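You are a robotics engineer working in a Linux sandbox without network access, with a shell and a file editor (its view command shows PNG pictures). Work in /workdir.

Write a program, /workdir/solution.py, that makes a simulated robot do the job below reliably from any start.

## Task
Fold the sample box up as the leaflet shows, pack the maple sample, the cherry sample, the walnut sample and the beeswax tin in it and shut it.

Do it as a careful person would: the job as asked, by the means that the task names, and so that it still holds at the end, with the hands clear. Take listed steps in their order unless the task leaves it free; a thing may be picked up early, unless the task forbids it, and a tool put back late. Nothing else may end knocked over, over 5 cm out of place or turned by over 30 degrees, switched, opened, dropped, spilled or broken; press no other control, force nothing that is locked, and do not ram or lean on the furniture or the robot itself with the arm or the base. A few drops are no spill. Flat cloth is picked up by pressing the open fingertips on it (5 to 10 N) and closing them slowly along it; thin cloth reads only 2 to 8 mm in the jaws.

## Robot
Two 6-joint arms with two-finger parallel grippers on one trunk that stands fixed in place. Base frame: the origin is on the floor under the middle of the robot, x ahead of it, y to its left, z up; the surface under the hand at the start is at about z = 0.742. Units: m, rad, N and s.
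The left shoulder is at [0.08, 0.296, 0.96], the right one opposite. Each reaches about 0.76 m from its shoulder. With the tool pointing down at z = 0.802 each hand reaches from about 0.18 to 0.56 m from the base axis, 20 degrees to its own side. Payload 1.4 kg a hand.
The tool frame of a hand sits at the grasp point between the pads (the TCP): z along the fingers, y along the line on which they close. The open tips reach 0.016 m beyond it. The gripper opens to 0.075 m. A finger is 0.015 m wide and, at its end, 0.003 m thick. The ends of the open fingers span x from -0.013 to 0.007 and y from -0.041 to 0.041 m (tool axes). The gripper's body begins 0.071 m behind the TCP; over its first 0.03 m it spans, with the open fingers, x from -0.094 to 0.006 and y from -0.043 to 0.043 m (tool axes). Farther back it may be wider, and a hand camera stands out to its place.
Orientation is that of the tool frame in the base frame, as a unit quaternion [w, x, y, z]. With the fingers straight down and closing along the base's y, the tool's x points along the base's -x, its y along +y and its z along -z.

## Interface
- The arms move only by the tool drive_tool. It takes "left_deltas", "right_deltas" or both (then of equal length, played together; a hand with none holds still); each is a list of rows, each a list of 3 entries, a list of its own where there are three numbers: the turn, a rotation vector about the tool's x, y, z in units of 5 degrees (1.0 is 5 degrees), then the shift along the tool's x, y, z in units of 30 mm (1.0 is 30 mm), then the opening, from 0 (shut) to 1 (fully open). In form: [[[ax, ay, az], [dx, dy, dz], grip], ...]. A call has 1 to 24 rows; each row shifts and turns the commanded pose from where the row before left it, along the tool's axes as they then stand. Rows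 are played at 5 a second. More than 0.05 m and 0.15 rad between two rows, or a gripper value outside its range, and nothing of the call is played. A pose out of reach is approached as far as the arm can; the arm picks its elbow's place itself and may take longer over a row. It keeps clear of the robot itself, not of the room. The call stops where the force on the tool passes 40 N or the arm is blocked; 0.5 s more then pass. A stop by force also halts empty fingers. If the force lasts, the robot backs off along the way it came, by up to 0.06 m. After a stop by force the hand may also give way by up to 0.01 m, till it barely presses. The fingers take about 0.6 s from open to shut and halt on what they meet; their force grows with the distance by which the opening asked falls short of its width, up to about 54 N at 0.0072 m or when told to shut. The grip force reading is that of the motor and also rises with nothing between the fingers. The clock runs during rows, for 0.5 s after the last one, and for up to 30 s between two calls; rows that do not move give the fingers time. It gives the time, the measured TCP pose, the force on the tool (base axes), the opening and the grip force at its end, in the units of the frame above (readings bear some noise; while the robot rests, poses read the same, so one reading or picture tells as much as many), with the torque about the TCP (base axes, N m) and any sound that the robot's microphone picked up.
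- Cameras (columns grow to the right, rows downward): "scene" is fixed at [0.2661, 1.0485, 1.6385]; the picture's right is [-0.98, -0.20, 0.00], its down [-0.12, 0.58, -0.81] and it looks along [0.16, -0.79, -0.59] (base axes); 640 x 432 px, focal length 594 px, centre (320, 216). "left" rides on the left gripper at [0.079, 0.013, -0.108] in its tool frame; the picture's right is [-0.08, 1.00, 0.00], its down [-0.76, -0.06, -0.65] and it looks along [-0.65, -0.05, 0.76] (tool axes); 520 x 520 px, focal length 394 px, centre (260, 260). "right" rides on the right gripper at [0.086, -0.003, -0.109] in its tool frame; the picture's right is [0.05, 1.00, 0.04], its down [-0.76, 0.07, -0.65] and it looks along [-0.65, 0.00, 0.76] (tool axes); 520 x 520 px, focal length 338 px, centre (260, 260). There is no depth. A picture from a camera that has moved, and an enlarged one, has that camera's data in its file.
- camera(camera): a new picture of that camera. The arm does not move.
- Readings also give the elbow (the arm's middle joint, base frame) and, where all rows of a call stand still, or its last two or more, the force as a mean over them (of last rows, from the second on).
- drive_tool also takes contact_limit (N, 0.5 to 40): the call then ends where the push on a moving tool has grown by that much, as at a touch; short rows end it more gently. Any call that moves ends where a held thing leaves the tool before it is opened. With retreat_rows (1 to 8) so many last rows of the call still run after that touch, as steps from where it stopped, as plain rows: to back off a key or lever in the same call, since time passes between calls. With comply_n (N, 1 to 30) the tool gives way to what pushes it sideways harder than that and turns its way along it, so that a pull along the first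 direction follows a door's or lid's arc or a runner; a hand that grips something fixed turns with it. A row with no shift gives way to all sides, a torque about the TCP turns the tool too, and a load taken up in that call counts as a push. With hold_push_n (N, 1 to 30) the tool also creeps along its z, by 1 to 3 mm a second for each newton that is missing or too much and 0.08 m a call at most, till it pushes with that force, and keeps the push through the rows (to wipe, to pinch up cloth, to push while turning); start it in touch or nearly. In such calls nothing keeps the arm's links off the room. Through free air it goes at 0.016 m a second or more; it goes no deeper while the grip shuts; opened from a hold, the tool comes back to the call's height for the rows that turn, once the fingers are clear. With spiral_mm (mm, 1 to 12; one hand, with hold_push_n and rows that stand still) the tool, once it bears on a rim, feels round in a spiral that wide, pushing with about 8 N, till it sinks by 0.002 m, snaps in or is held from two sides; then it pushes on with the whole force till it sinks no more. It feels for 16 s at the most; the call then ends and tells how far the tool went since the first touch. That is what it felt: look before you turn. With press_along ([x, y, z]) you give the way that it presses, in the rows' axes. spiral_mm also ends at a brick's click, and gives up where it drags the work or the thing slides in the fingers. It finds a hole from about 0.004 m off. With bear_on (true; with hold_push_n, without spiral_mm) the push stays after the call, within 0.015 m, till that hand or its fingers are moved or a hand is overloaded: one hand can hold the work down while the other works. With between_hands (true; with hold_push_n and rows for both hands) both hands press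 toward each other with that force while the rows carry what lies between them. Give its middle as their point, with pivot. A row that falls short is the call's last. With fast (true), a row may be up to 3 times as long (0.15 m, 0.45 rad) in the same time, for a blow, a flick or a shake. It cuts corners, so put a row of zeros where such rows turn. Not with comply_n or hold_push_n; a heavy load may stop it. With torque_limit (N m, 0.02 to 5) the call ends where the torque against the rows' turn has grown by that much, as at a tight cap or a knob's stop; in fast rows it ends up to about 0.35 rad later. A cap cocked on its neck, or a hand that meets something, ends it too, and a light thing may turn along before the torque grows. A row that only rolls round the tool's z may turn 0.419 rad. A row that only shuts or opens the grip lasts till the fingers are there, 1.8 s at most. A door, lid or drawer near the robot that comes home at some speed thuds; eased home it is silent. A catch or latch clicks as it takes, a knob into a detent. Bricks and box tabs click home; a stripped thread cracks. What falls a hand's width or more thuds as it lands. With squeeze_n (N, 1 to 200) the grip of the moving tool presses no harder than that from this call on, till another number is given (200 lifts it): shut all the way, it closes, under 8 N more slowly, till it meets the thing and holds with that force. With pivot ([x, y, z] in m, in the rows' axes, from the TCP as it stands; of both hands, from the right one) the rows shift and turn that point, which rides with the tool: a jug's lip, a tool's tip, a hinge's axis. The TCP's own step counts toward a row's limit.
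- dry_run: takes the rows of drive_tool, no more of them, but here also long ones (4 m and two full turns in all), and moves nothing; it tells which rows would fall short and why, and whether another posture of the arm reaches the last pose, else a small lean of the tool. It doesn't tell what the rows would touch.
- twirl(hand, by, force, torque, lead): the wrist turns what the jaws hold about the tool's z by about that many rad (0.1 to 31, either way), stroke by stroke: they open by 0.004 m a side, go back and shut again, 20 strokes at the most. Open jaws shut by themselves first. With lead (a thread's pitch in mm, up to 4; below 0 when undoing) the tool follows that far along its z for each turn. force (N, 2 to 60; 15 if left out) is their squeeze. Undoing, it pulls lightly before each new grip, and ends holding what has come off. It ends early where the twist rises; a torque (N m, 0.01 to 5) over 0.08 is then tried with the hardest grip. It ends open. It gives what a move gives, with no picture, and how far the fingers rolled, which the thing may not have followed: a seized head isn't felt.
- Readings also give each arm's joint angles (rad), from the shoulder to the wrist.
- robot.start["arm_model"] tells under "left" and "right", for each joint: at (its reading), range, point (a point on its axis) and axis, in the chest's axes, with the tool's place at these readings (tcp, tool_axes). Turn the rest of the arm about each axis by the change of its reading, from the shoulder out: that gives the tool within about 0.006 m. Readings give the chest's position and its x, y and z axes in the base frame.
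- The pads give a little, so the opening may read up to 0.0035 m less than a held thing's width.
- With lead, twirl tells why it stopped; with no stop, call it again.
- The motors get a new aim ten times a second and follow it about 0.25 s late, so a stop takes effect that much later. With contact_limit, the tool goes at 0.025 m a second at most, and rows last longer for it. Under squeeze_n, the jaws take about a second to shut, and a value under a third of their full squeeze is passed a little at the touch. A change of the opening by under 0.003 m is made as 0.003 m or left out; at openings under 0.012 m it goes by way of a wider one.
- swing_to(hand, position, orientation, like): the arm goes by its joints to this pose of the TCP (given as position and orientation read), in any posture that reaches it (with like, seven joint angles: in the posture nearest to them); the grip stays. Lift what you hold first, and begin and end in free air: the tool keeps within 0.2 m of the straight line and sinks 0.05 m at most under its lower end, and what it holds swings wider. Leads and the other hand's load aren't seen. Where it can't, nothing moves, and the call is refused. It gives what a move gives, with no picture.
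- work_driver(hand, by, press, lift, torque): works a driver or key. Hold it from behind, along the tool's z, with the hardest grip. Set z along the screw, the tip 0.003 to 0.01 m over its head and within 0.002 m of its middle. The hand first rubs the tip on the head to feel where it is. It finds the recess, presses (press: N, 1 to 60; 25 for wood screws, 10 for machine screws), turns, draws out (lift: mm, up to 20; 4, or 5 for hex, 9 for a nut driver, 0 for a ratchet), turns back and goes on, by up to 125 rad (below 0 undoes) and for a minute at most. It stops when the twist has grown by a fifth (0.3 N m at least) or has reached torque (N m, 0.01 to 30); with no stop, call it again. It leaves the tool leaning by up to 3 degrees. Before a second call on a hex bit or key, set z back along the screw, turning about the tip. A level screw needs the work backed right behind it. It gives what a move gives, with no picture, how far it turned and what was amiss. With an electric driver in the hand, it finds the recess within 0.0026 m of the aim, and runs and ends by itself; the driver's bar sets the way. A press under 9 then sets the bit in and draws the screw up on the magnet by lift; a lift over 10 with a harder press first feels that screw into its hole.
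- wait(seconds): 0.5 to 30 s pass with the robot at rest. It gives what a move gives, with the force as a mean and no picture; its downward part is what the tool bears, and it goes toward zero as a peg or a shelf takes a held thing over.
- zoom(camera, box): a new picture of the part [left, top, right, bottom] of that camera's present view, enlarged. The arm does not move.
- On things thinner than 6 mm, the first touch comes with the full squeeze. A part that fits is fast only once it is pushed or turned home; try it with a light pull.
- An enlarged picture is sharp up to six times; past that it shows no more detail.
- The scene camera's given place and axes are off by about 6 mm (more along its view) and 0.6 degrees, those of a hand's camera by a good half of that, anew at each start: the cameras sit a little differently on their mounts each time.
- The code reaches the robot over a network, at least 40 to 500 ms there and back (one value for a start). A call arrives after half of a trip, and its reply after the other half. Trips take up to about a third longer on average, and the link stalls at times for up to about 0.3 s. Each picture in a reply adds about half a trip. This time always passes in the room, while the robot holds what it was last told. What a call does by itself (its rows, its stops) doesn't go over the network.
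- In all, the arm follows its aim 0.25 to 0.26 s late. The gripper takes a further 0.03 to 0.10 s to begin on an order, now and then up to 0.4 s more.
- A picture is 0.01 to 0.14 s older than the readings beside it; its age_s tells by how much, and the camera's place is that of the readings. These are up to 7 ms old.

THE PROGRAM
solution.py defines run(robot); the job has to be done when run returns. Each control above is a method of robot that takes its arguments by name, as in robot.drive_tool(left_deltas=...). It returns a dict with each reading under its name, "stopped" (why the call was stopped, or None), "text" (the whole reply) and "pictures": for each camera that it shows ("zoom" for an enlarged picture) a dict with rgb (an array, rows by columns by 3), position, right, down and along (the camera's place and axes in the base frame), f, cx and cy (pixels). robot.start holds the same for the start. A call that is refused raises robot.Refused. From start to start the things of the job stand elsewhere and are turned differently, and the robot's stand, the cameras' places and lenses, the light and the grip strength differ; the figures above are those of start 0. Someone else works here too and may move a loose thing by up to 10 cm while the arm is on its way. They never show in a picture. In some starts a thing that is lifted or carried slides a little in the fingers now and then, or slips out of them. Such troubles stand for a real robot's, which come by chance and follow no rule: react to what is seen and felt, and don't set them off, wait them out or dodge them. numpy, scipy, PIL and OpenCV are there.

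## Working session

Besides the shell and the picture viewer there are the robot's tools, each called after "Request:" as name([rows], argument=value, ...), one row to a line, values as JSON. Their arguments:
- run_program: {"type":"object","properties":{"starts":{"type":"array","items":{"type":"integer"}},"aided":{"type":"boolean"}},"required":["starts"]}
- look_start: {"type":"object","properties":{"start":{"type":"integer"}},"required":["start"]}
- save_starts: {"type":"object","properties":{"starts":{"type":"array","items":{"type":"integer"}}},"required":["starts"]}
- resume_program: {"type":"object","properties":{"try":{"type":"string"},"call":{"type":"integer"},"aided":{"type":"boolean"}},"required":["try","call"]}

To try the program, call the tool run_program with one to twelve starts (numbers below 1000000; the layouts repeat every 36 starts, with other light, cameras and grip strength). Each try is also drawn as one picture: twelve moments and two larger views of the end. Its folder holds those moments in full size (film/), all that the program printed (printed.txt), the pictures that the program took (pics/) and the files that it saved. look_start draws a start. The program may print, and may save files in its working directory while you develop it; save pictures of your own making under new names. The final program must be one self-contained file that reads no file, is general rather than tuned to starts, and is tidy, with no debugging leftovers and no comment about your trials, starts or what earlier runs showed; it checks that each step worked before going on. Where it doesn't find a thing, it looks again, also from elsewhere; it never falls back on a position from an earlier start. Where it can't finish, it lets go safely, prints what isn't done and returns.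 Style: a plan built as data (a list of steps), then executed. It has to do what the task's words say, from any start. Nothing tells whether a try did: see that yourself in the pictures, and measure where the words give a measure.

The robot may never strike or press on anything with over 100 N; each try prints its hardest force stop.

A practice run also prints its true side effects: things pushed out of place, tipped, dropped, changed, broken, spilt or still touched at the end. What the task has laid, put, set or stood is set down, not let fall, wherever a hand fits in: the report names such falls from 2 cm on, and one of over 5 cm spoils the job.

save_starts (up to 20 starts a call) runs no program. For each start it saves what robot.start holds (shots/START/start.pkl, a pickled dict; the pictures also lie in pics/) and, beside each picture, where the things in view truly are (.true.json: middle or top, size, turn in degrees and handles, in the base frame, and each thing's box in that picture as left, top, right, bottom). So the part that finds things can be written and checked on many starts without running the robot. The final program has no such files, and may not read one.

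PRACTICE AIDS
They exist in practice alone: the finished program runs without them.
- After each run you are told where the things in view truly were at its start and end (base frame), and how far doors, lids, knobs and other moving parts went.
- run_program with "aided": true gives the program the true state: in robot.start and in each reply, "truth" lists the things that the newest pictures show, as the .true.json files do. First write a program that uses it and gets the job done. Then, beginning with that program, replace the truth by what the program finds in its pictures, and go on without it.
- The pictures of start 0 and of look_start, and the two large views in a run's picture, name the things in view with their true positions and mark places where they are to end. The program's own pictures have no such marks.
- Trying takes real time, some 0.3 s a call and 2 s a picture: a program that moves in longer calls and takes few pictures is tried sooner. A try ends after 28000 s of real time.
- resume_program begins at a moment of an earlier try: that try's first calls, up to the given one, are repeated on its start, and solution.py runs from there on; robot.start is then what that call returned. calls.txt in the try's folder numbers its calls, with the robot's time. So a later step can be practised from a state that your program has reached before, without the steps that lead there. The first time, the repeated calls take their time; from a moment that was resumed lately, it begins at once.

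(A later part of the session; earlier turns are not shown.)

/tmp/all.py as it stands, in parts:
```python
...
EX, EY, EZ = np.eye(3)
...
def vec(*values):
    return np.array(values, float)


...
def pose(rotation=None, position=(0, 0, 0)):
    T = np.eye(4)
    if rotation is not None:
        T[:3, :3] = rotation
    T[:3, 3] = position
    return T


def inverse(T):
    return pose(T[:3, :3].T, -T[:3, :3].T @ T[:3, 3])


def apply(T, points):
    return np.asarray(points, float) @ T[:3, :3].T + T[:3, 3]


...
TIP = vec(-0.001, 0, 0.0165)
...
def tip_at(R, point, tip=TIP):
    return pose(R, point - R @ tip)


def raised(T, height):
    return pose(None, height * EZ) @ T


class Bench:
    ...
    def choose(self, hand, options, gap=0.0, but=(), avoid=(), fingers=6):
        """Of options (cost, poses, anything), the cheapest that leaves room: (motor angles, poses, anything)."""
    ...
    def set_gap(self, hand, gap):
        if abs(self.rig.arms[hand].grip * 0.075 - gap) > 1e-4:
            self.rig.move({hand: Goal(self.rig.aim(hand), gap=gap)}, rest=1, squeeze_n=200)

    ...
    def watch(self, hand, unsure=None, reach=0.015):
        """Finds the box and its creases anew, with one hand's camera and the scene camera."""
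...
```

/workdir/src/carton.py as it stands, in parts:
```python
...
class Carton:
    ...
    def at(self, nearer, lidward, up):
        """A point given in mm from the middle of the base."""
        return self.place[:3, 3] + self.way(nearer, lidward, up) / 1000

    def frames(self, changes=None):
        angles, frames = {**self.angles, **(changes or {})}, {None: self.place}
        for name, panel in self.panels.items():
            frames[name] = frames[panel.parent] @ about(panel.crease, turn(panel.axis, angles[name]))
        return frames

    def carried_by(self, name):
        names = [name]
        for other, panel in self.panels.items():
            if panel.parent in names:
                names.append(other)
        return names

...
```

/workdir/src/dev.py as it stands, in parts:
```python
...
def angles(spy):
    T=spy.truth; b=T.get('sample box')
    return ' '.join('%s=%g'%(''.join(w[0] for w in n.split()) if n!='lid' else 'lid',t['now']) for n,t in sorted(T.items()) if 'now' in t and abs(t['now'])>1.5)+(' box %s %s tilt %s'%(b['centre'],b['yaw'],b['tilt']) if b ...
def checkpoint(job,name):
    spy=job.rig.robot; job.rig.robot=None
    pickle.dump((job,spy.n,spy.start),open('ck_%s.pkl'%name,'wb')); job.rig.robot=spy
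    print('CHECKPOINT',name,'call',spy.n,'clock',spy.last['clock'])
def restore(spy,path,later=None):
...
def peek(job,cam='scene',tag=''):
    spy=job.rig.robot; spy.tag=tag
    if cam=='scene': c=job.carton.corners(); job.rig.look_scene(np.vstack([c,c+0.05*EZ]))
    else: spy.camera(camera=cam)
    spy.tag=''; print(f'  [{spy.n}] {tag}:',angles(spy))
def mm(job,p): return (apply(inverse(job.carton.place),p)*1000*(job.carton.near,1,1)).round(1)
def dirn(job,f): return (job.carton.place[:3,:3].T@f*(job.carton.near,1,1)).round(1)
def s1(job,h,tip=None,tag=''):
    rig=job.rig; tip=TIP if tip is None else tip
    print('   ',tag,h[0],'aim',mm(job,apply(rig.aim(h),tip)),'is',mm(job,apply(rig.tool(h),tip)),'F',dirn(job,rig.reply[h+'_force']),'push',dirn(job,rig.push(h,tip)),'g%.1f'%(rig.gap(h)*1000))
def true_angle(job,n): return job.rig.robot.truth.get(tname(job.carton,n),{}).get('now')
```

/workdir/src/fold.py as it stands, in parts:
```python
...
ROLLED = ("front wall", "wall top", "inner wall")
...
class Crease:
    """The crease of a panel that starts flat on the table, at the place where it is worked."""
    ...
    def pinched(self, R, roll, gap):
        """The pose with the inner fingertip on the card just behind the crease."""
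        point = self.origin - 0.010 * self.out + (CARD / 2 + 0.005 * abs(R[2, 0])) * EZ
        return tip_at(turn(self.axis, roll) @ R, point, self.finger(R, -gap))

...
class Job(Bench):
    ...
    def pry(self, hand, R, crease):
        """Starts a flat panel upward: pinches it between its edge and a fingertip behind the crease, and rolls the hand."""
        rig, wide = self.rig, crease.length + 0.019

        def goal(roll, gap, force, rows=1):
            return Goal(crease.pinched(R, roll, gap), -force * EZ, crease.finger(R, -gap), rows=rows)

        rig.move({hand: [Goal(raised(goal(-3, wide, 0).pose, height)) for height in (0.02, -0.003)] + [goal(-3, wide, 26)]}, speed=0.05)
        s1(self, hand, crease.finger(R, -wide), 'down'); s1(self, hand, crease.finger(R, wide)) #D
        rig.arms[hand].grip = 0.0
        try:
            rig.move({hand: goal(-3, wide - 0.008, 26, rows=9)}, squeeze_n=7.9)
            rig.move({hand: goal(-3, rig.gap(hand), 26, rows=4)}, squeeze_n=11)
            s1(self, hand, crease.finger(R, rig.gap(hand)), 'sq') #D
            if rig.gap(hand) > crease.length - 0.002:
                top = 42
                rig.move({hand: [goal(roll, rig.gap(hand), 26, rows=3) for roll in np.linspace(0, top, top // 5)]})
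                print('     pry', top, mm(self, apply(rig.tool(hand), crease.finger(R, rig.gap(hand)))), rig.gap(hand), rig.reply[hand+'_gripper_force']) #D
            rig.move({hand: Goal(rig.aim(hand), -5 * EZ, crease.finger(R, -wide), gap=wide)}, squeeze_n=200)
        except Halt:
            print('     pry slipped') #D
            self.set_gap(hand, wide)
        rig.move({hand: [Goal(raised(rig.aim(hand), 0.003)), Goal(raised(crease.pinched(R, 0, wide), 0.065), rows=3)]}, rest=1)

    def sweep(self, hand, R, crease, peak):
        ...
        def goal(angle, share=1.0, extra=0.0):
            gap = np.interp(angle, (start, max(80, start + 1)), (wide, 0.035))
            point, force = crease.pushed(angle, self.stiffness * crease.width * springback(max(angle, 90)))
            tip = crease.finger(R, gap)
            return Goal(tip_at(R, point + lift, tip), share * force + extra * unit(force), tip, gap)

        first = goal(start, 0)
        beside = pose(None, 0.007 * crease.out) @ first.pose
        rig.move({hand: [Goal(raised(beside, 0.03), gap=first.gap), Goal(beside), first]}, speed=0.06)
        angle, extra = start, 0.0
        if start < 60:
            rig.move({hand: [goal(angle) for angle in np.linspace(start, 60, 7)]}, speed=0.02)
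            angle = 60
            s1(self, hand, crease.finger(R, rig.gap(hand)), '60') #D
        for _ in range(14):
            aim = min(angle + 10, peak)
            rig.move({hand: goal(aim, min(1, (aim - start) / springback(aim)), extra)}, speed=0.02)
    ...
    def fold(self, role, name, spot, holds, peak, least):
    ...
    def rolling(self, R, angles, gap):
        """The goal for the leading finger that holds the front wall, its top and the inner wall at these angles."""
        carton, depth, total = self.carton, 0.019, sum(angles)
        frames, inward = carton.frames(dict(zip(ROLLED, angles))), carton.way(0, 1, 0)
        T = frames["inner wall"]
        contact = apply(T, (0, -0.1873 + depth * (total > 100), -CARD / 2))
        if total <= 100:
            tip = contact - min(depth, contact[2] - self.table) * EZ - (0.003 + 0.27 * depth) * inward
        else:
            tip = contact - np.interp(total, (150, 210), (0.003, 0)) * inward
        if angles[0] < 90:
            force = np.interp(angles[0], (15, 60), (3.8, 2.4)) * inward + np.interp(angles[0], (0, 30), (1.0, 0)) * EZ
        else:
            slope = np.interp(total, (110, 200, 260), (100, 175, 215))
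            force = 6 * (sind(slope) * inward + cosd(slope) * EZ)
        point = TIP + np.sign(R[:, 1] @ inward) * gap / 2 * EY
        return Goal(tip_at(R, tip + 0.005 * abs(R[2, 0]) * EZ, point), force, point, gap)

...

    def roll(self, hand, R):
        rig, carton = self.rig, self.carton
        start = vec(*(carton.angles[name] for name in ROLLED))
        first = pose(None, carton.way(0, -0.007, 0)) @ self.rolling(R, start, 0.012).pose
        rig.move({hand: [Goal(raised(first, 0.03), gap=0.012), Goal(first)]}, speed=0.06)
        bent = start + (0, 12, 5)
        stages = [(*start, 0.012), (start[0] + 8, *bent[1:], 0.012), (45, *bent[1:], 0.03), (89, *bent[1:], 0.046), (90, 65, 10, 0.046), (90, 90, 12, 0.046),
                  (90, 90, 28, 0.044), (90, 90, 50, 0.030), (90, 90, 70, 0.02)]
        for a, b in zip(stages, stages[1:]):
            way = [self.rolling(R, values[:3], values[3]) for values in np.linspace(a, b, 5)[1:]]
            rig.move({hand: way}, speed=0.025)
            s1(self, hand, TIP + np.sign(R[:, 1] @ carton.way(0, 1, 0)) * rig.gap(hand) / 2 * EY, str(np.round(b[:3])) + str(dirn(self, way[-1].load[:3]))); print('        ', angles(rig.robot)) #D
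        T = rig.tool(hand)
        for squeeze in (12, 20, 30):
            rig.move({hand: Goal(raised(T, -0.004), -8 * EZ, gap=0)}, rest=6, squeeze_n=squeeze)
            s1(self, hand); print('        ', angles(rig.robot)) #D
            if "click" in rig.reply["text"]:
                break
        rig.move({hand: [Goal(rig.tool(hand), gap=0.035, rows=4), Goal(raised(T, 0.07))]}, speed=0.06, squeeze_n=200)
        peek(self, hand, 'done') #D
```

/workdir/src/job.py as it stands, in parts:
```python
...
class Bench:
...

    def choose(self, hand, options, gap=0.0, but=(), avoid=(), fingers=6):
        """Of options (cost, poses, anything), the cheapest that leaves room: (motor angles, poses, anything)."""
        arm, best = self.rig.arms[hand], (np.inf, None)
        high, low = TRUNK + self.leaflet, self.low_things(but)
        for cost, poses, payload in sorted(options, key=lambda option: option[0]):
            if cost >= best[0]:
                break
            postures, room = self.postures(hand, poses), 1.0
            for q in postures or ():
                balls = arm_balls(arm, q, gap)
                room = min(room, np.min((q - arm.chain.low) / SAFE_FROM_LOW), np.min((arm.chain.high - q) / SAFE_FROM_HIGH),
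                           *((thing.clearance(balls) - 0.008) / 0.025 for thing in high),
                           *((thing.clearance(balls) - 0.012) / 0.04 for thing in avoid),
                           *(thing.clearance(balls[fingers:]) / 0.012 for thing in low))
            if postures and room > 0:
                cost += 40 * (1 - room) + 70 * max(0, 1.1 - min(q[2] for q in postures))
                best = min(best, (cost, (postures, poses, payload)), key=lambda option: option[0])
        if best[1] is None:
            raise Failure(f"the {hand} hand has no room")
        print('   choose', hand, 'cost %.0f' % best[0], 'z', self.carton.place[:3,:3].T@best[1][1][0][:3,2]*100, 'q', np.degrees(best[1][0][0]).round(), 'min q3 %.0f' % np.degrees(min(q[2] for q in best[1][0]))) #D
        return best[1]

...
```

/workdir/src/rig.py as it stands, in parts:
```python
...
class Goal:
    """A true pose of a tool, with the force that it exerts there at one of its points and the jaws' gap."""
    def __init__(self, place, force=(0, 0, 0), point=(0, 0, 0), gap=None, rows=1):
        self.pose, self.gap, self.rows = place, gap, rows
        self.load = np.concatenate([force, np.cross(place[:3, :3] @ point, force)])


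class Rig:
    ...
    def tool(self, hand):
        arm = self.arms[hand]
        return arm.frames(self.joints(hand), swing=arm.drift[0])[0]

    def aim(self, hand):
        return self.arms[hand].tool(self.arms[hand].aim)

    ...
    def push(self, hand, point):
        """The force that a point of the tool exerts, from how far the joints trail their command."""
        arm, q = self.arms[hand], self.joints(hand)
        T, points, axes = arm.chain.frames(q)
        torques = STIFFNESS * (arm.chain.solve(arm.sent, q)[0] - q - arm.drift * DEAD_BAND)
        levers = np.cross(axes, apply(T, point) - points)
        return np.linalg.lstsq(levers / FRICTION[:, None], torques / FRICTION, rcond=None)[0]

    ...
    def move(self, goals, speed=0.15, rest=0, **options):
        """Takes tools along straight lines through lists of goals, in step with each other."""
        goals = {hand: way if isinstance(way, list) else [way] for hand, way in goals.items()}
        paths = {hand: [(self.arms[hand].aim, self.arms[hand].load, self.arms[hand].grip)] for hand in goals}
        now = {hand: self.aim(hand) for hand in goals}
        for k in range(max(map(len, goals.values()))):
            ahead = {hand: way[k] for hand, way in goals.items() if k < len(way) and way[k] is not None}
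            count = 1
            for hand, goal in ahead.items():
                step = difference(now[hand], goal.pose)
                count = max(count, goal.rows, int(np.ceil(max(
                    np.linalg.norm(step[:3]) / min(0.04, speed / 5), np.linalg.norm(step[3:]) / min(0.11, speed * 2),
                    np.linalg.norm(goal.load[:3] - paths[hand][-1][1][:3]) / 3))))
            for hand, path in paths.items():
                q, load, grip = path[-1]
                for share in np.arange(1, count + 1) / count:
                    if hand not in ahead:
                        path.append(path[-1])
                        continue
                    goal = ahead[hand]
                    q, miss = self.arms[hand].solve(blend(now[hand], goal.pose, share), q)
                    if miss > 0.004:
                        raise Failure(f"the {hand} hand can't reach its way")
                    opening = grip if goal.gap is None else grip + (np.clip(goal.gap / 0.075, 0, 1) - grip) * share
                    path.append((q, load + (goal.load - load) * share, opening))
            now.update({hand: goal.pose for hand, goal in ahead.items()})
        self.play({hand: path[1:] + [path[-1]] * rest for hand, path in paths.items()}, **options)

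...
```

Request:
resume_program(try="048_start12", call=285, aided=true)

```text
start 12: the program ran to its end; ended at 791 s after 33 calls; force stops 0; side effects: sample box is still touched; picture: runs/052_start12/film.png
truly, at the start (base frame, m): sample box middle [0.47, 0.077, 0.736], turned -169.0 degrees; maple sample middle [0.347, 0.424, 0.743], turned 20.0 degrees; sample box inside top [0.47, 0.075, 0.737], turned -169.0 degrees; cherry sample middle [0.718, 0.369, 0.743], turned -112.0 degrees; walnut sample middle [0.46, 0.465, 0.743], turned 63.0 degrees; beeswax tin middle [0.41, -0.308, 0.743], turned -160.0 degrees; sample box right front ear middle [0.33, 0.159, 0.736], turned to -0.0 degrees (shut 90.0, open 0.0); sample box right back ear middle [0.37, -0.051, 0.736], turned to 0.0 degrees (shut 90.0, open 0.0); sample box right side middle [0.35, 0.054, 0.736], turned to 0.0 degrees (shut 90.0, open 0.0); sample box inner wall middle [0.439, 0.238, 0.736], turned to -0.0 degrees (shut 90.0, open 0.0); sample box wall top middle [0.444, 0.21, 0.736], turned to -0.0 degrees (shut 90.0, open 0.0); sample box front wall middle [0.45, 0.182, 0.736], turned to -0.0 degrees (shut 90.0, open 0.0); sample box right lid wing middle [0.4, -0.153, 0.736], turned to 0.0 degrees (shut 90.0, open 0.0); sample box back wall middle [0.49, -0.029, 0.736], turned to -0.0 degrees (shut 90.0, open 0.0); sample box lid middle [0.509, -0.129, 0.736], turned to 0.0 degrees (shut 90.0, open 0.0); sample box left front ear middle [0.57, 0.205, 0.736], turned to -0.0 degrees (shut 90.0, open 0.0)
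truly, at the end (base frame, m): sample box middle [0.399, 0.074, 0.736], turned -178.0 degrees; maple sample middle [0.347, 0.424, 0.743], turned 20.0 degrees; sample box inside top [0.399, 0.072, 0.737], turned -178.0 degrees; cherry sample middle [0.718, 0.369, 0.743], turned -112.0 degrees; walnut sample middle [0.46, 0.465, 0.743], turned 63.0 degrees; beeswax tin middle [0.41, -0.308, 0.743], turned -160.0 degrees; sample box back wall middle [0.403, -0.033, 0.736], turned to 0.0 degrees (shut 90.0, open 0.0); sample box inner wall middle [0.395, 0.181, 0.805], turned to 1.3 degrees (shut 90.0, open 0.0); sample box wall top middle [0.394, 0.188, 0.778], turned to 54.5 degrees (shut 90.0, open 0.0); sample box right side middle [0.302, 0.07, 0.761], turned to 90.0 degrees (shut 90.0, open 0.0); sample box right back ear middle [0.289, -0.032, 0.761], turned to -36.0 degrees (shut 90.0, open 0.0); sample box left side middle [0.495, 0.077, 0.761], turned to 90.0 degrees (shut 90.0, open 0.0); sample box front wall middle [0.395, 0.172, 0.755], turned to 48.9 degrees (shut 90.0, open 0.0); sample box left back ear middle [0.517, -0.022, 0.761], turned to -39.8 degrees (shut 90.0, open 0.0); sample box right front ear middle [0.328, 0.151, 0.761], turned to 87.1 degrees (shut 90.0, open 0.0); sample box left front ear middle [0.463, 0.156, 0.761], turned to 87.1 degrees (shut 90.0, open 0.0)
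truly, parts that move: sample box right front ear turns from 90 (shut) to 0 (open) degrees: -0 at the start, -0 to 95.6 on the way, 87.1 at the end; sample box right back ear turns from 90 (shut) to 0 (open) degrees: 0 at the start, -36 to 0 on the way, -36 at the end; sample box right side turns from 90 (shut) to 0 (open) degrees: 0 at the start, 0 to 91.6 on the way, 90 at the end; sample box inner wall turns from 90 (shut) to 0 (open) degrees: -0 at the start, -1.2 to 14.3 on the way, 1.3 at the end; sample box wall top turns from 90 (shut) to 0 (open) degrees: -0 at the start, -0 to 95.4 on the way, 54.5 at the end; sample box front wall turns from 90 (shut) to 0 (open) degrees: -0 at the start, -0.1 to 90.7 on the way, 48.9 at the end; sample box right lid wing turns from 90 (shut) to 0 (open) degrees: 0 at the start, 0 to 0 on the way, 0 at the end; sample box back wall turns from 90 (shut) to 0 (open) degrees: -0 at the start, -0 to -0 on the way, 0 at the end
=87.1 rs=90 wt=54.5 box [0.399, 0.074, 0.736] -178.0 tilt 0
CHECKPOINT rolled call 318 clock 790.7
```

```bash
cd /workdir && ./out 70 230 | sed 's/box \[.*//; s/[lr]be=[-0-9.]* //g'
```

```text
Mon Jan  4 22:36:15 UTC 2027
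/workdir/runs/052_start12
slow [-0.0, 0.2, 0.0] gap 65.8 4.5 [   6.2 -123.9    0.3] [   6.4 -189.6   -1.2]
pos [-0.0, 0.5, -0.3] gap 63.8 12.5 [   7.8 -126.3    0.2] [   7.9 -190.    -1.2]
5 [-0.1, 4.8, 4.5] gap 63.6 11.1 [   6.2 -124.9    0.2] [   6.2 -188.1    6.8]
10 [-0.1, 8.1, 7.7] gap 63.1 8.3 [   4.9 -122.9    1.7] [   4.8 -185.    13.1]
15 [-0.1, 11.4, 10.8] gap 62.7 6.4 [   4.5 -121.8    2.3] [   4.3 -182.2   18.9]
20 [-0.1, 14.5, 13.7] gap 62.3 3.9 [   4.4 -121.     2.3] [   4.3 -179.5   23.6]
25 [-0.1, 19.5, 14.3] gap 61.6 0.5 [   4.4 -120.4    2.1] [   4.2 -176.4   27.7]
30 [-0.1, 24.4, 14.3] gap 61.4 0.0 [   4.8 -119.5    1.8] [   4.4 -172.9   32. ]
35 [-0.1, 5.1, -1.2] gap 61.6 0.0 [   4.6 -118.7    1.2] [   3.4 -169.4   36.3]
42 [-0.1, 5.1, -1.2] gap 61.4 0.0 [   4.2 -117.3    0.6] [   3.1 -163.4   41.1]
35 [-0.1, 5.1, -1.2] gap 61.6 0.0 [   5.  -117.5    1.5] [   3.9 -167.9   37. ]
28 [-0.1, 5.1, -1.2] gap 61.8 0.1 [   4.8 -118.8    2.1] [   4.  -173.4   31.1]
20 [-0.1, 5.1, -1.2] gap 62.3 0.2 [   5.7 -120.5    1.9] [   4.9 -178.7   24.1]
end [-0.0, 5.1, -1.2] gap 72.2 0.1 [   3.  -120.6   67.7] [   3.1 -192.8   68.2]
  [304] watch wt=2(5.1)[4/4] iw=3(-1.2)[75/106] fit 239/329 moved [-0. -0.] 0.0 err [4. 0. 0.] tilt 0
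CHECKPOINT pried call 304 clock 754.0
    [ 8. 14.  8.][0.  3.8 0.7] l aim [   0.  -189.3   14.3] is [   0.8 -186.3   15.6] F [ 0.7 -4.2 -1.3] push [-0.4  3.8 -0.5] g11.4
         fw=3.3 iw=2.1 lfe=81.7 ls=84.2 rfe=80.6 rs=91.5 wt=9.5 
    [45. 14.  8.][0.  2.9 0. ] l aim [   0.  -150.1   68.1] is [   1.1 -155.8   69.3] F [ 1.  -4.5  0.9] push [-0.1  4.6 -1.3] g29.0
         fw=24.5 iw=13.1 lfe=81.7 ls=84.2 rfe=81 rs=88.5 wt=24.6 
    [89. 14.  8.][0.  2.4 0. ] l aim [ -0.  -75.1  87. ] is [  0.5 -66.1  91.8] F [ 2.  -2.3  1.9] push [-0.9  1.9 -1.9] g45.8
         fw=69.7 iw=10.6 lfe=86.3 ls=84 rfe=86.7 rs=85.3 wt=50.6 
    [90 65 10][ 0.   3.4 -5. ] l aim [ -0.  -50.1  64.6] is [ -0.7 -32.5  68. ] F [-1.4 -0.8  4.1] push [-0.2  1.3 -4.1] g45.8
         fw=90.7 iw=12 lfe=96.1 ls=85.3 rfe=95.2 rs=85.7 wt=62.8 
    [90 90 12][ 0.   1.2 -5.9] l aim [  0.  -47.   48.2] is [ -1.4 -33.1  55.9] F [0.3 0.4 8.9] push [-0.9  0.2 -8.2] g45.8
         fw=89.9 iw=12.1 lfe=96.3 ls=87 rfe=95.6 rs=87.2 wt=76.9 
    [90 90 28][-0. -0. -6.] l aim [ -0.  -47.6  40.5] is [ -2.  -38.5  53.8] F [ 2.4 -0.3 14. ] push [ -1.7   1.2 -12.7] g45.8
         fw=84.5 iw=9.7 lfe=89.6 ls=88.1 rfe=89.1 rs=88.2 wt=86.7 
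    [90 90 50][-0.  -1.6 -5.8] l aim [ -0.  -54.6  31.6] is [ -2.  -53.8  52.1] F [ 5.7 -0.8 18.6] push [ -3.2   1.6 -19.4] g30.4
         fw=84.1 iw=5.9 lfe=89.2 ls=89.4 rfe=89.2 rs=89.4 wt=93 
    [90 90 70][-0.  -2.8 -5.3] l aim [ -0.  -62.8  26.2] is [ -2.  -64.   51.9] F [ 4.5  0.7 22.9] push [ -4.4   0.6 -23.1] g20.9
         fw=82.2 iw=6.4 lfe=89.2 ls=90 rfe=89.2 rs=90 wt=95.4 
     l aim [ -1.9 -74.5  48.3] is [ -1.9 -74.4  53.6] F [ 0.9 -0.9  9.1] push [ -0.9   0.6 -11.8] g0.0
         fw=84.7 iw=2.1 lfe=89.3 ls=90 rfe=89.3 rs=90 wt=94.5 
     l aim [ -1.9 -74.5  48.3] is [ -1.9 -74.5  53.6] F [ 1.9 -1.9  8.7] push [ -0.9   0.6 -11.8] g0.0
         fw=84.7 iw=2.1 lfe=89.3 ls=90 rfe=89.3 rs=90 wt=94.5 
     l aim [ -1.9 -74.5  48.3] is [ -1.9 -74.5  53.6] F [ 1.1 -1.   9.7] push [ -0.9   0.6 -11.8] g0.0
         fw=84.7 iw=2.1 lfe=89.3 ls=90 rfe=89.3 rs=90 wt=94.5 
  [318] done: fw=48.9 lfe=87.1 ls=90 rfe=87.1 rs=90 wt=54.5 
CHECKPOINT rolled call 318 clock 790.7
```

```bash
cd /workdir && python3 - <<'E'
p='src/fold.py'; s=open(p).read()
a=s.index('        def goal(roll, gap, force, rows=1):'); b=s.index('        except Halt:\n            print(\'     pry slipped')
s=s[:a]+'''        def goal(roll, gap, force=26, **more):
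            return Goal(crease.pinched(R, roll, gap), -force * EZ - max(0, roll) / 10 * crease.out, crease.finger(R, -gap), **more)

        rig.move({hand: [Goal(raised(goal(-3, wide).pose, height)) for height in (0.02, -0.003)] + [goal(-3, wide)]}, speed=0.05)
        s1(self, hand, crease.finger(R, -wide), 'down') #D
        try:
            rig.move({hand: [goal(-3, wide, opening=0), goal(-3, wide - 0.008, rows=8)]}, squeeze_n=7.9)
            gap = rig.gap(hand)
            if gap > crease.length - 0.002:
                way = [goal(-3, gap - 0.002, opening=gap - 0.003), goal(-3, gap - 0.002, rows=2)]
                way += [goal(roll, gap - 0.003, rows=3) for roll in (3, 8, 13, 18)] + [goal(20, gap - 0.005, opening=gap - 0.0062)]
                rig.move({hand: way + [goal(roll, gap - 0.006, rows=3) for roll in (25, 30, 35, 40)]}, squeeze_n=200)
                print('     pry', gap, mm(self, apply(rig.tool(hand), crease.finger(R, -rig.gap(hand)))), rig.gap(hand), rig.reply[hand+'_gripper_force'], [true_angle(self, n) for n in self.carton.carried_by(crease.name)]) #D
                rig.move({hand: [goal(roll, gap - 0.006, rows=2) for roll in (33, 26)]})
            rig.move({hand: Goal(rig.aim(hand), -5 * EZ, crease.finger(R, -wide), opening=wide)}, squeeze_n=200)
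'''+s[b:]
a=s.index('    def roll(self, hand, R):')
s=s[:a]+'''    def roll(self, hand, R):
        """Pushes the front wall up by the inner wall's edge, and goes on over the ears and down."""
        rig, carton, inward = self.rig, self.carton, self.carton.way(0, 1, 0)

        def finger(gap):
            return TIP + np.sign(R[:, 1] @ inward) * gap / 2 * EY

        def reached():
            return carton.measure(apply(rig.tool(hand), finger(rig.gap(hand))) - 0.005 * abs(R[2, 0]) * EZ)[1:]

        def goal(lidward, up, push, press):
            gap = (lidward + 89) / 1000
            point = carton.at(0, lidward, up) + 0.005 * abs(R[2, 0]) * EZ
            return Goal(tip_at(R, point, finger(gap)), push * inward - press * EZ, finger(gap), gap)

        def tell(tag): print('    ', tag, reached(), 'g%.1f' % (rig.gap(hand) * 1000), dirn(self, rig.push(hand, finger(rig.gap(hand)))), angles(rig.robot)) #D
        start = vec(*(carton.angles[name] for name in ROLLED))
        first = pose(None, carton.way(0, -0.007, 0)) @ self.rolling(R, start, 0.012).pose
        rig.move({hand: [Goal(raised(first, 0.03), opening=0.012), Goal(first)]}, speed=0.06)
        top, inner = max(40, start[1] + 12), start[2] + 11
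        stages = [(*start, 0.012), (start[0] + 6, start[1] + 12, inner - 5, 0.012), (max(35, start[0] + 10), top, inner, 0.03), (85, top, inner, 0.046)]
        rig.move({hand: [self.rolling(R, values[:3], values[3]) for a, b in zip(stages, stages[1:]) for values in np.linspace(a, b, 5)[1:]]}, speed=0.025)
        tell('up') #D
        for press in (8, 8, 12, 15):
            for up in (64, 54, 44):
                rig.move({hand: goal(np.clip(reached()[0], -55, -35), up, 3.5, np.interp(up, (44, 64), (press, 4)))}, speed=0.025)
                tell(up) #D
            if reached()[1] < 47:
                break
            rig.move({hand: goal(np.clip(reached()[0], -55, -35) - 3, 72, 2.5, 2)}, speed=0.025)
            tell('ease') #D
        rig.move({hand: goal(-56, 30, 3, 5)}, speed=0.025)
        tell('down') #D
        for squeeze in (12, 20, 30):
            shut = goal(-72, 26, 2, 8)
            shut.opening = 0
            rig.move({hand: shut}, speed=0.025, rest=5, squeeze_n=squeeze)
            tell(squeeze) #D
            if "click" in rig.reply["text"]:
                break
        T = rig.tool(hand)
        rig.move({hand: [Goal(T, opening=0.035, rows=4), Goal(raised(T, 0.07))]}, speed=0.06, squeeze_n=200)
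        peek(self, hand, 'done') #D
'''
a=s.index('        if total <= 100:'); b=s.index('        point = TIP + np.sign(R[:, 1] @ inward) * gap / 2 * EY\n        return Goal(tip_at(R, tip')
s=s[:a]+'''        tip = contact - np.interp(total, (100, 120), (1, 0)) * (min(depth, contact[2] - self.table) * EZ + 0.27 * depth * inward) - 0.003 * inward
        force = np.interp(angles[0], (15, 60), (3.8, 2.6)) * inward + np.interp(angles[0], (0, 30, 85), (1, 0, -1.5)) * EZ
'''+s[b:]
s=s.replace('depth * (total > 100)','depth * np.interp(total, (100, 120), (0, 1))')
import re
for f in ('fold','job','survey','rig'):
    t=s if f=='fold' else open(f'src/{f}.py').read()
    t=t.replace(', gap=',', opening=').replace('first.gap','first.opening').replace('goal.gap','goal.opening').replace('def choose(self, hand, options, opening=0.0','def choose(self, hand, options, gap=0.0')
    t=t.replace('self.pose, self.gap, self.rows = place, gap, rows','self.pose, self.opening, self.rows = place, opening, rows')
    open(f'src/{f}.py','w').write(t)
p='src/carton.py'; s=open(p).read()
s=s.replace('''    def frames(self, changes=None):''','''    def measure(self, point):
        """The reverse of at."""
        return apply(inverse(self.place), point) * (1000 * self.near, 1000, 1000)

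    def frames(self, changes=None):''')
open(p,'w').write(s)
E
cat > exp/a5.py <<'E'
def main(spy):
    job=restore(spy,'048/pried','048:285'); c=job.carton; rig=job.rig; hand='left'; R=job.R
    c.angles.update({'wall top':0,'inner wall':0})
    crease=Crease(c,'wall top',(0,0)); job.set_gap(hand,crease.length+.019)
    job.pry(hand,R,crease)
    job.watch(hand, {"wall top": (0, 40)}, reach=0.006); checkpoint(job,'pried')
    job.roll(hand,R); checkpoint(job,'rolled')
E
./mk a5
```

```text
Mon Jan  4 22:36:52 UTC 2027
```

Request:
resume_program(try="048_start12", call=285, aided=true)

```text
start 12: the program ran to its end; ended at 800 s after 35 calls; force stops 0; side effects: sample box is still touched; picture: runs/053_start12/film.png
truly, at the start (base frame, m): sample box middle [0.47, 0.077, 0.736], turned -169.0 degrees; maple sample middle [0.347, 0.424, 0.743], turned 20.0 degrees; sample box inside top [0.47, 0.075, 0.737], turned -169.0 degrees; cherry sample middle [0.718, 0.369, 0.743], turned -112.0 degrees; walnut sample middle [0.46, 0.465, 0.743], turned 63.0 degrees; beeswax tin middle [0.41, -0.308, 0.743], turned -160.0 degrees; sample box right front ear middle [0.33, 0.159, 0.736], turned to -0.0 degrees (shut 90.0, open 0.0); sample box right back ear middle [0.37, -0.051, 0.736], turned to 0.0 degrees (shut 90.0, open 0.0); sample box right side middle [0.35, 0.054, 0.736], turned to 0.0 degrees (shut 90.0, open 0.0); sample box inner wall middle [0.439, 0.238, 0.736], turned to -0.0 degrees (shut 90.0, open 0.0); sample box wall top middle [0.444, 0.21, 0.736], turned to -0.0 degrees (shut 90.0, open 0.0); sample box front wall middle [0.45, 0.182, 0.736], turned to -0.0 degrees (shut 90.0, open 0.0); sample box right lid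 wing middle [0.4, -0.153, 0.736], turned to 0.0 degrees (shut 90.0, open 0.0); sample box back wall middle [0.49, -0.029, 0.736], turned to -0.0 degrees (shut 90.0, open 0.0); sample box lid middle [0.509, -0.129, 0.736], turned to 0.0 degrees (shut 90.0, open 0.0); sample box left front ear middle [0.57, 0.205, 0.736], turned to -0.0 degrees (shut 90.0, open 0.0)
truly, at the end (base frame, m): sample box middle [0.399, 0.074, 0.736], turned -178.0 degrees; maple sample middle [0.347, 0.424, 0.743], turned 20.0 degrees; sample box inside top [0.399, 0.072, 0.737], turned -178.0 degrees; cherry sample middle [0.718, 0.369, 0.743], turned -112.0 degrees; walnut sample middle [0.46, 0.465, 0.743], turned 63.0 degrees; beeswax tin middle [0.41, -0.308, 0.743], turned -160.0 degrees; sample box back wall middle [0.403, -0.033, 0.736], turned to 0.0 degrees (shut 90.0, open 0.0); sample box inner wall middle [0.395, 0.177, 0.805], turned to 1.4 degrees (shut 90.0, open 0.0); sample box wall top middle [0.394, 0.187, 0.778], turned to 59.6 degrees (shut 90.0, open 0.0); sample box right side middle [0.303, 0.07, 0.761], turned to 90.7 degrees (shut 90.0, open 0.0); sample box right back ear middle [0.29, -0.032, 0.761], turned to -36.0 degrees (shut 90.0, open 0.0); sample box left side middle [0.495, 0.077, 0.761], turned to 90.7 degrees (shut 90.0, open 0.0); sample box left back ear middle [0.517, -0.022, 0.762], turned to -39.8 degrees (shut 90.0, open 0.0); sample box front wall middle [0.395, 0.172, 0.756], turned to 50.1 degrees (shut 90.0, open 0.0); sample box right front ear middle [0.329, 0.151, 0.761], turned to 87.8 degrees (shut 90.0, open 0.0); sample box left front ear middle [0.463, 0.156, 0.761], turned to 87.8 degrees (shut 90.0, open 0.0)
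truly, parts that move: sample box right front ear turns from 90 (shut) to 0 (open) degrees: -0 at the start, -0 to 97.4 on the way, 87.8 at the end; sample box right back ear turns from 90 (shut) to 0 (open) degrees: 0 at the start, -36 to 0 on the way, -36 at the end; sample box right side turns from 90 (shut) to 0 (open) degrees: 0 at the start, 0 to 91.6 on the way, 90.7 at the end; sample box inner wall turns from 90 (shut) to 0 (open) degrees: -0 at the start, -1.3 to 14.7 on the way, 1.4 at the end; sample box wall top turns from 90 (shut) to 0 (open) degrees: -0 at the start, -0 to 101.5 on the way, 59.6 at the end; sample box front wall turns from 90 (shut) to 0 (open) degrees: -0 at the start, -0.1 to 90.7 on the way, 50.1 at the end; sample box right lid wing turns from 90 (shut) to 0 (open) degrees: 0 at the start, 0 to 0 on the way, 0 at the end; sample box back wall turns from 90 (shut) to 0 (open) degrees: -0 at the start, -0 to -0 on the way, 0 at the end
7.8 rs=90.7 wt=59.6 box [0.399, 0.074, 0.736] -178.0 tilt 0
CHECKPOINT rolled call 320 clock 799.1
```

```bash
cd /workdir && ./out 70 230 | sed 's/box \[.*//; s/[lr]be=[-0-9.]* //g'
```

```text
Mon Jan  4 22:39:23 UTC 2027
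/workdir/runs/053_start12
    down l aim [   0.  -122.5    3.2] is [   7.4 -124.1    0.1] F [ 0.4  2.1 25.7] push [  0.4   0.2 -24.3] g73.5
     pry 0.0653 [   3.7 -120.     0.8] 0.057 0.0 [10.1, -1.3]
  [295] watch wt=9(10.1)[4/4] fit 249/335 moved [-0.  0.] -0.0 err [4. 0. 0.] tilt 0
CHECKPOINT pried call 295 clock 744.9
     up [-59.4  79.2] g44.4 [-0.3  2.  -1.7] fw=72.3 iw=9.4 lfe=86.7 ls=84 rfe=87.1 rs=85.3 wt=62.2 
     64 [-38.4  65.7] g33.2 [-0.7  1.2 -3.3] fw=89.1 iw=9.7 lfe=96.2 ls=84.2 rfe=93.8 rs=85.7 wt=65.8 
     54 [-28.4  53.1] g50.6 [-0.4  1.8 -4.5] fw=90.7 iw=12.7 lfe=98 ls=87.1 rfe=97.4 rs=87.2 wt=77.3 
     44 [-25.4  50.9] g53.5 [ -1.2   3.5 -11. ] fw=90.7 iw=11 lfe=96.8 ls=87.9 rfe=96.6 rs=87.9 wt=80.9 
     ease [-26.8  69.9] g50.6 [0.1 0.9 0.6] fw=76 lfe=88.3 ls=87.9 rfe=88.3 rs=87.9 wt=52.4 
     64 [-22.3  65. ] g53.7 [-0.1  2.  -2.7] fw=78.6 iw=2.3 lfe=88.6 ls=87.9 rfe=88.6 rs=87.9 wt=56.3 
     54 [-21.7  58.6] g53.5 [-0.5  2.5 -6.5] fw=76.2 iw=5.1 lfe=88.3 ls=87.9 rfe=88.3 rs=87.9 wt=78.9 
     44 [-21.   52.5] g53.5 [ -1.2   3.2 -10.9] fw=75 iw=6.4 lfe=88.7 ls=89.6 rfe=88.7 rs=89.6 wt=95.8 
     ease [-30.8  69.4] g50.6 [0.1 1.6 0.3] fw=70.6 iw=2.4 lfe=88.4 ls=89.7 rfe=88.4 rs=89.7 wt=57.2 
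     64 [-22.9  65.6] g53.7 [-0.2  2.  -3.1] fw=70.4 iw=2.8 lfe=88.4 ls=89.7 rfe=88.4 rs=89.7 wt=70.2 
     54 [-21.7  53.3] g53.7 [ 0.1  1.7 -5.6] fw=66.8 iw=6.8 lfe=88.2 ls=89.8 rfe=88.2 rs=89.8 wt=98.3 
     44 [-22.1  51.9] g53.7 [ -1.2   3.5 -15. ] fw=66.8 iw=6.9 lfe=88.4 ls=90.2 rfe=88.4 rs=90.2 wt=99.2 
     ease [-28.4  69.6] g50.6 [0.1 1.4 0.4] fw=67.6 iw=2.7 lfe=88.4 ls=90.2 rfe=88.4 rs=90.2 wt=65.4 
     64 [-21.1  64.1] g53.7 [-0.2  1.7 -2.2] fw=66.9 iw=3.4 lfe=88.4 ls=90.2 rfe=88.4 rs=90.2 wt=79.2 
     54 [-22.9  52.8] g53.7 [ 0.4  1.8 -6.6] fw=61.6 iw=6.7 lfe=88.2 ls=90.4 rfe=88.2 rs=90.4 wt=101.3 
     44 [-23.7  51.2] g53.7 [ -1.1   3.8 -17.7] fw=61.6 iw=6.7 lfe=88.2 ls=90.4 rfe=88.2 rs=90.4 wt=101.4 
     ease [-28.4  71.5] g50.6 [ 0.1  1.4 -0.4] fw=64.1 iw=2.8 lfe=88.3 ls=90.4 rfe=88.3 rs=90.4 wt=68.3 
     down [-37.8  53. ] g34.8 [ -4.1   4.2 -18.1] fw=60.9 iw=6.9 lfe=88.4 ls=90.4 rfe=88.4 rs=90.4 wt=101.5 
     12 [-51.6  52.1] g22.2 [ -4.8   3.3 -23.7] fw=60.9 iw=7.6 lfe=88.8 ls=90.5 rfe=88.9 rs=90.5 wt=101 
     20 [-51.8  52.1] g22.2 [ -4.8   3.2 -23.8] fw=60.8 iw=7.6 lfe=88.7 ls=90.6 rfe=88.8 rs=90.6 wt=101.1 
     30 [-52.1  52.3] g20.7 [ -4.9   3.1 -24. ] fw=60.4 iw=7.2 lfe=88.3 ls=90.7 rfe=88.3 rs=90.7 wt=101.5 
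  [320] done: fw=50.1 lfe=87.8 ls=90.7 rfe=87.8 rs=90.7 wt=59.6 
CHECKPOINT rolled call 320 clock 799.1
```

```bash
cd /workdir && python3 - <<'E'
p='src/fold.py'; s=open(p).read()
s=s.replace('''        def goal(lidward, up, push, press):
            gap = (lidward + 89) / 1000
''','''        def goal(lidward, up, push, press, gap=0.066):
''')
a=s.index('        for press in (8, 8, 12, 15):'); b=s.index("        tell('down')")
s=s[:a]+'''        for press in (8, 8, 12, 15):
            for g in (goal(-51, 64, 1.5, 3.5), goal(-48, 54, 1.5, 5), goal(-48, 42, 1.5, press)):
                rig.move({hand: g}, speed=0.025)
                tell('') #D
            if reached()[1] < 46:
                break
            rig.move({hand: goal(-54, 72, 2, 2)}, speed=0.025)
            tell('ease') #D
        rig.move({hand: [goal(-50, 38, 0, 6, 0.04), goal(-57, 30, 0, 5, 0.027)]}, speed=0.025)
'''+s[b:]
s=s.replace('shut = goal(-72, 26, 2, 8)','shut = goal(-73, 25, 2, 8, 0.01)').replace('(85, top, inner, 0.046)','(85, top + 10, inner, 0.06)')
open(p,'w').write(s)
E
cat > exp/a5.py <<'E'
def main(spy):
    job=restore(spy,'053/pried'); job.roll('left',job.R); checkpoint(job,'rolled')
E
./mk a5
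```

```text
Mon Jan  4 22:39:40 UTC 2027
```

Request:
resume_program(try="053_start12", call=295, aided=true)

```text
start 12: the program ran to its end; ended at 776 s after 12 calls; force stops 0; side effects: sample box is still touched; picture: runs/054_start12/film.png
truly, at the start (base frame, m): sample box middle [0.47, 0.077, 0.736], turned -169.0 degrees; maple sample middle [0.347, 0.424, 0.743], turned 20.0 degrees; sample box inside top [0.47, 0.075, 0.737], turned -169.0 degrees; cherry sample middle [0.718, 0.369, 0.743], turned -112.0 degrees; walnut sample middle [0.46, 0.465, 0.743], turned 63.0 degrees; beeswax tin middle [0.41, -0.308, 0.743], turned -160.0 degrees; sample box right front ear middle [0.33, 0.159, 0.736], turned to -0.0 degrees (shut 90.0, open 0.0); sample box right back ear middle [0.37, -0.051, 0.736], turned to 0.0 degrees (shut 90.0, open 0.0); sample box right side middle [0.35, 0.054, 0.736], turned to 0.0 degrees (shut 90.0, open 0.0); sample box inner wall middle [0.439, 0.238, 0.736], turned to -0.0 degrees (shut 90.0, open 0.0); sample box wall top middle [0.444, 0.21, 0.736], turned to -0.0 degrees (shut 90.0, open 0.0); sample box front wall middle [0.45, 0.182, 0.736], turned to -0.0 degrees (shut 90.0, open 0.0); sample box right lid wing middle [0.4, -0.153, 0.736], turned to 0.0 degrees (shut 90.0, open 0.0); sample box back wall middle [0.49, -0.029, 0.736], turned to -0.0 degrees (shut 90.0, open 0.0); sample box lid middle [0.509, -0.129, 0.736], turned to 0.0 degrees (shut 90.0, open 0.0); sample box left front ear middle [0.57, 0.205, 0.736], turned to -0.0 degrees (shut 90.0, open 0.0)
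truly, at the end (base frame, m): sample box middle [0.399, 0.074, 0.736], turned -178.0 degrees; maple sample middle [0.347, 0.424, 0.743], turned 20.0 degrees; sample box inside top [0.399, 0.072, 0.737], turned -178.0 degrees; cherry sample middle [0.718, 0.369, 0.743], turned -112.0 degrees; walnut sample middle [0.46, 0.465, 0.743], turned 63.0 degrees; beeswax tin middle [0.41, -0.308, 0.743], turned -160.0 degrees; sample box back wall middle [0.403, -0.034, 0.736], turned to 0.0 degrees (shut 90.0, open 0.0); sample box inner wall middle [0.395, 0.165, 0.798], turned to 34.3 degrees (shut 90.0, open 0.0); sample box wall top middle [0.394, 0.186, 0.779], turned to 55.9 degrees (shut 90.0, open 0.0); sample box front wall middle [0.395, 0.171, 0.756], turned to 51.4 degrees (shut 90.0, open 0.0); sample box right front ear middle [0.328, 0.151, 0.761], turned to 87.3 degrees (shut 90.0, open 0.0); sample box right side middle [0.302, 0.07, 0.761], turned to 90.0 degrees (shut 90.0, open 0.0); sample box right back ear middle [0.289, -0.032, 0.761], turned to -36.0 degrees (shut 90.0, open 0.0); sample box left front ear middle [0.463, 0.156, 0.761], turned to 87.3 degrees (shut 90.0, open 0.0); sample box left side middle [0.495, 0.077, 0.761], turned to 90.0 degrees (shut 90.0, open 0.0); sample box left back ear middle [0.517, -0.022, 0.761], turned to -39.8 degrees (shut 90.0, open 0.0)
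truly, parts that move: sample box right front ear turns from 90 (shut) to 0 (open) degrees: -0 at the start, -0 to 89.8 on the way, 87.3 at the end; sample box right back ear turns from 90 (shut) to 0 (open) degrees: 0 at the start, -36 to 0 on the way, -36 at the end; sample box right side turns from 90 (shut) to 0 (open) degrees: 0 at the start, 0 to 91.6 on the way, 90 at the end; sample box inner wall turns from 90 (shut) to 0 (open) degrees: -0 at the start, -1.3 to 61.6 on the way, 34.3 at the end; sample box wall top turns from 90 (shut) to 0 (open) degrees: -0 at the start, -0 to 97.8 on the way, 55.9 at the end; sample box front wall turns from 90 (shut) to 0 (open) degrees: -0 at the start, -0.1 to 90.2 on the way, 51.4 at the end; sample box right lid wing turns from 90 (shut) to 0 (open) degrees: 0 at the start, 0 to 0 on the way, 0 at the end; sample box back wall turns from 90 (shut) to 0 (open) degrees: -0 at the start, -0 to -0 on the way, 0 at the end
=87.3 rs=90 wt=55.9 box [0.399, 0.074, 0.736] -178.0 tilt 0
CHECKPOINT rolled call 307 clock 775.2
```

```bash
cd /workdir && ./out 70 230 | sed 's/box \[.*//; s/[lr]be=[-0-9.]* //g'
```

```text
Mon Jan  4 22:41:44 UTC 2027
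/workdir/runs/054_start12
     up [-55.   74.4] g60.3 [-0.3  1.9 -1.5] fw=72.4 iw=9.8 lfe=86.7 ls=84 rfe=87.1 rs=85.3 wt=68.7 
      [-46.3  65.8] g64.2 [-0.4  1.1 -3.8] fw=78.6 iw=10.2 lfe=88 ls=84.2 rfe=88 rs=85.3 wt=75.2 
      [-41.8  53.5] g64.2 [ 0.   0.4 -3.5] fw=81.2 iw=11.6 lfe=89.5 ls=87.9 rfe=89.8 rs=87.9 wt=86.5 
      [-40.9  42.1] g67.1 [-0.1  0.8 -6.8] fw=82.2 iw=26.1 lfe=89.2 ls=89.9 rfe=89.2 rs=89.9 wt=86.7 
     down [-54.4  35.1] g27.3 [-1.2  0.5 -8.6] fw=89.9 iw=32.4 lfe=89.6 ls=90 rfe=89.6 rs=90 wt=97.8 
     12 [-61.3  26.1] g18.7 [-0.1  1.6 -8.1] fw=90.1 iw=60.2 lfe=89.7 ls=90 rfe=89.7 rs=90 wt=97.3 
     20 [-61.2  26.1] g18.5 [-0.2  1.6 -8.2] fw=90.1 iw=60.6 lfe=89.7 ls=90 rfe=89.7 rs=90 wt=97.1 
     30 [-61.3  26.2] g18.0 [-0.3  1.6 -8.2] fw=90.2 iw=61.6 lfe=89.7 ls=90 rfe=89.7 rs=90 wt=96.3 
  [307] done: fw=51.4 iw=34.3 lfe=87.3 ls=90 rfe=87.3 rs=90 wt=55.9 
CHECKPOINT rolled call 307 clock 775.2
```

```bash
cd /workdir && python3 - <<'E'
p='src/fold.py'; s=open(p).read()
s=s.replace("goal(-57, 30, 0, 5, 0.027)]","goal(-57, 30, 0, 5, 0.027), goal(-57, 13, 0, 4, 0.027)]")
s=s.replace('shut = goal(-73, 25, 2, 8, 0.01)','shut = goal(-73, 14, 2, 0, 0.01)')
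s=s.replace('''        T = rig.tool(hand)
        rig.move({hand: [Goal(T, opening=0.035''','''        else:
            shut = goal(-73, 12, 2, 12, 0.01); shut.opening = 0; rig.move({hand: shut}, speed=0.025, rest=5, squeeze_n=15); tell('press') #D
        T = rig.tool(hand)
        rig.move({hand: [Goal(T, opening=0.035''')
open(p,'w').write(s)
E
./mk a5
```

```text
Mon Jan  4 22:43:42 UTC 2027
```

Request:
resume_program(try="053_start12", call=295, aided=true)

```text
start 12: the program ran to its end; ended at 780 s after 13 calls; force stops 0; side effects: sample box is still touched; picture: runs/055_start12/film.png
truly, at the start (base frame, m): sample box middle [0.47, 0.077, 0.736], turned -169.0 degrees; maple sample middle [0.347, 0.424, 0.743], turned 20.0 degrees; sample box inside top [0.47, 0.075, 0.737], turned -169.0 degrees; cherry sample middle [0.718, 0.369, 0.743], turned -112.0 degrees; walnut sample middle [0.46, 0.465, 0.743], turned 63.0 degrees; beeswax tin middle [0.41, -0.308, 0.743], turned -160.0 degrees; sample box right front ear middle [0.33, 0.159, 0.736], turned to -0.0 degrees (shut 90.0, open 0.0); sample box right back ear middle [0.37, -0.051, 0.736], turned to 0.0 degrees (shut 90.0, open 0.0); sample box right side middle [0.35, 0.054, 0.736], turned to 0.0 degrees (shut 90.0, open 0.0); sample box inner wall middle [0.439, 0.238, 0.736], turned to -0.0 degrees (shut 90.0, open 0.0); sample box wall top middle [0.444, 0.21, 0.736], turned to -0.0 degrees (shut 90.0, open 0.0); sample box front wall middle [0.45, 0.182, 0.736], turned to -0.0 degrees (shut 90.0, open 0.0); sample box right lid wing middle [0.4, -0.153, 0.736], turned to 0.0 degrees (shut 90.0, open 0.0); sample box back wall middle [0.49, -0.029,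 0.736], turned to -0.0 degrees (shut 90.0, open 0.0); sample box lid middle [0.509, -0.129, 0.736], turned to 0.0 degrees (shut 90.0, open 0.0); sample box left front ear middle [0.57, 0.205, 0.736], turned to -0.0 degrees (shut 90.0, open 0.0)
truly, at the end (base frame, m): sample box middle [0.399, 0.074, 0.736], turned -178.0 degrees; maple sample middle [0.347, 0.424, 0.743], turned 20.0 degrees; sample box inside top [0.399, 0.072, 0.737], turned -178.0 degrees; cherry sample middle [0.718, 0.369, 0.743], turned -112.0 degrees; walnut sample middle [0.46, 0.465, 0.743], turned 63.0 degrees; beeswax tin middle [0.41, -0.308, 0.743], turned -160.0 degrees; sample box back wall middle [0.403, -0.034, 0.736], turned to 0.0 degrees (shut 90.0, open 0.0); sample box inner wall middle [0.395, 0.164, 0.795], turned to 41.7 degrees (shut 90.0, open 0.0); sample box wall top middle [0.394, 0.186, 0.779], turned to 55.6 degrees (shut 90.0, open 0.0); sample box front wall middle [0.395, 0.171, 0.756], turned to 50.9 degrees (shut 90.0, open 0.0); sample box right front ear middle [0.328, 0.151, 0.761], turned to 87.4 degrees (shut 90.0, open 0.0); sample box left front ear middle [0.463, 0.156, 0.761], turned to 87.4 degrees (shut 90.0, open 0.0); sample box right side middle [0.302, 0.07, 0.761], turned to 90.1 degrees (shut 90.0, open 0.0); sample box right back ear middle [0.289, -0.032, 0.761], turned to -36.0 degrees (shut 90.0, open 0.0); sample box left side middle [0.495, 0.077, 0.761], turned to 90.2 degrees (shut 90.0, open 0.0); sample box left back ear middle [0.517, -0.022, 0.761], turned to -39.8 degrees (shut 90.0, open 0.0)
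truly, parts that move: sample box right front ear turns from 90 (shut) to 0 (open) degrees: -0 at the start, -0 to 89.9 on the way, 87.4 at the end; sample box right back ear turns from 90 (shut) to 0 (open) degrees: 0 at the start, -36 to 0 on the way, -36 at the end; sample box right side turns from 90 (shut) to 0 (open) degrees: 0 at the start, 0 to 91.6 on the way, 90.1 at the end; sample box inner wall turns from 90 (shut) to 0 (open) degrees: -0 at the start, -1.3 to 72.4 on the way, 41.7 at the end; sample box wall top turns from 90 (shut) to 0 (open) degrees: -0 at the start, -0 to 97.5 on the way, 55.6 at the end; sample box front wall turns from 90 (shut) to 0 (open) degrees: -0 at the start, -0 to 89.7 on the way, 50.9 at the end; sample box right lid wing turns from 90 (shut) to 0 (open) degrees: 0 at the start, 0 to 0 on the way, 0 at the end; sample box back wall turns from 90 (shut) to 0 (open) degrees: -0 at the start, -0 to -0 on the way, 0 at the end
7.4 rs=90.1 wt=55.6 box [0.399, 0.074, 0.736] -178.0 tilt 0
CHECKPOINT rolled call 308 clock 779.0
```

```bash
cd /workdir && ./out 70 230 | sed 's/box \[.*//; s/[lr]be=[-0-9.]* //g'
```

```text
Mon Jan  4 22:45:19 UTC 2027
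/workdir/runs/055_start12
     up [-53.9  74.9] g60.3 [-0.3  1.8 -1.5] fw=74.4 iw=9.7 lfe=87.1 ls=84 rfe=87.4 rs=85.3 wt=66.9 
      [-46.1  64.9] g64.2 [-0.4  0.8 -3.3] fw=79.1 iw=10.4 lfe=88.2 ls=84.5 rfe=88.1 rs=85.3 wt=75.5 
      [-41.   53.2] g64.2 [-0.   0.4 -3.2] fw=82.3 iw=11.7 lfe=90.4 ls=87.8 rfe=89.9 rs=87.8 wt=85.7 
      [-40.9  41.8] g67.1 [ 0.2  0.7 -6.3] fw=83.2 iw=23.8 lfe=89.2 ls=89.9 rfe=89.2 rs=89.9 wt=88.4 
     down [-54.9  17.5] g27.3 [-0.5  0.7 -6.6] fw=89.7 iw=54.2 lfe=89.6 ls=90.2 rfe=89.6 rs=90.1 wt=97.5 
     12 [-57.6  17.2] g22.2 [ 0.1  1.3 -0.6] fw=89.6 iw=61.6 lfe=89.6 ls=90.2 rfe=89.6 rs=90.1 wt=96.8 
     20 [-57.8  17.2] g21.6 [-0.   1.2 -0.6] fw=89.2 iw=63 lfe=89.6 ls=90.2 rfe=89.6 rs=90.1 wt=96.2 
     30 [-59.7  17.6] g19.6 [-0.2  0.8 -1. ] fw=89.2 iw=71.9 lfe=89.6 ls=90.2 rfe=89.6 rs=90.1 wt=90 
     press [-60.6  17.1] g19.6 [ -0.8   1.7 -14.5] fw=89 iw=72.4 lfe=89.6 ls=90.2 rfe=89.6 rs=90.1 wt=89.8 
  [308] done: fw=50.9 iw=41.7 lfe=87.4 ls=90.2 rfe=87.4 rs=90.1 wt=55.6 
CHECKPOINT rolled call 308 clock 779.0
```

```bash
cd /workdir && python3 - <<'E'
p='src/fold.py'; s=open(p).read()
s=s.replace("for squeeze in (12, 20, 30):","for squeeze in (40, 200):").replace("goal(-57, 13, 0, 4, 0.027)]","goal(-57, 10, 0, 4, 0.027)]")
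open(p,'w').write(s)
E
./mk a5
```

```text
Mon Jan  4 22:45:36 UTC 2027
```

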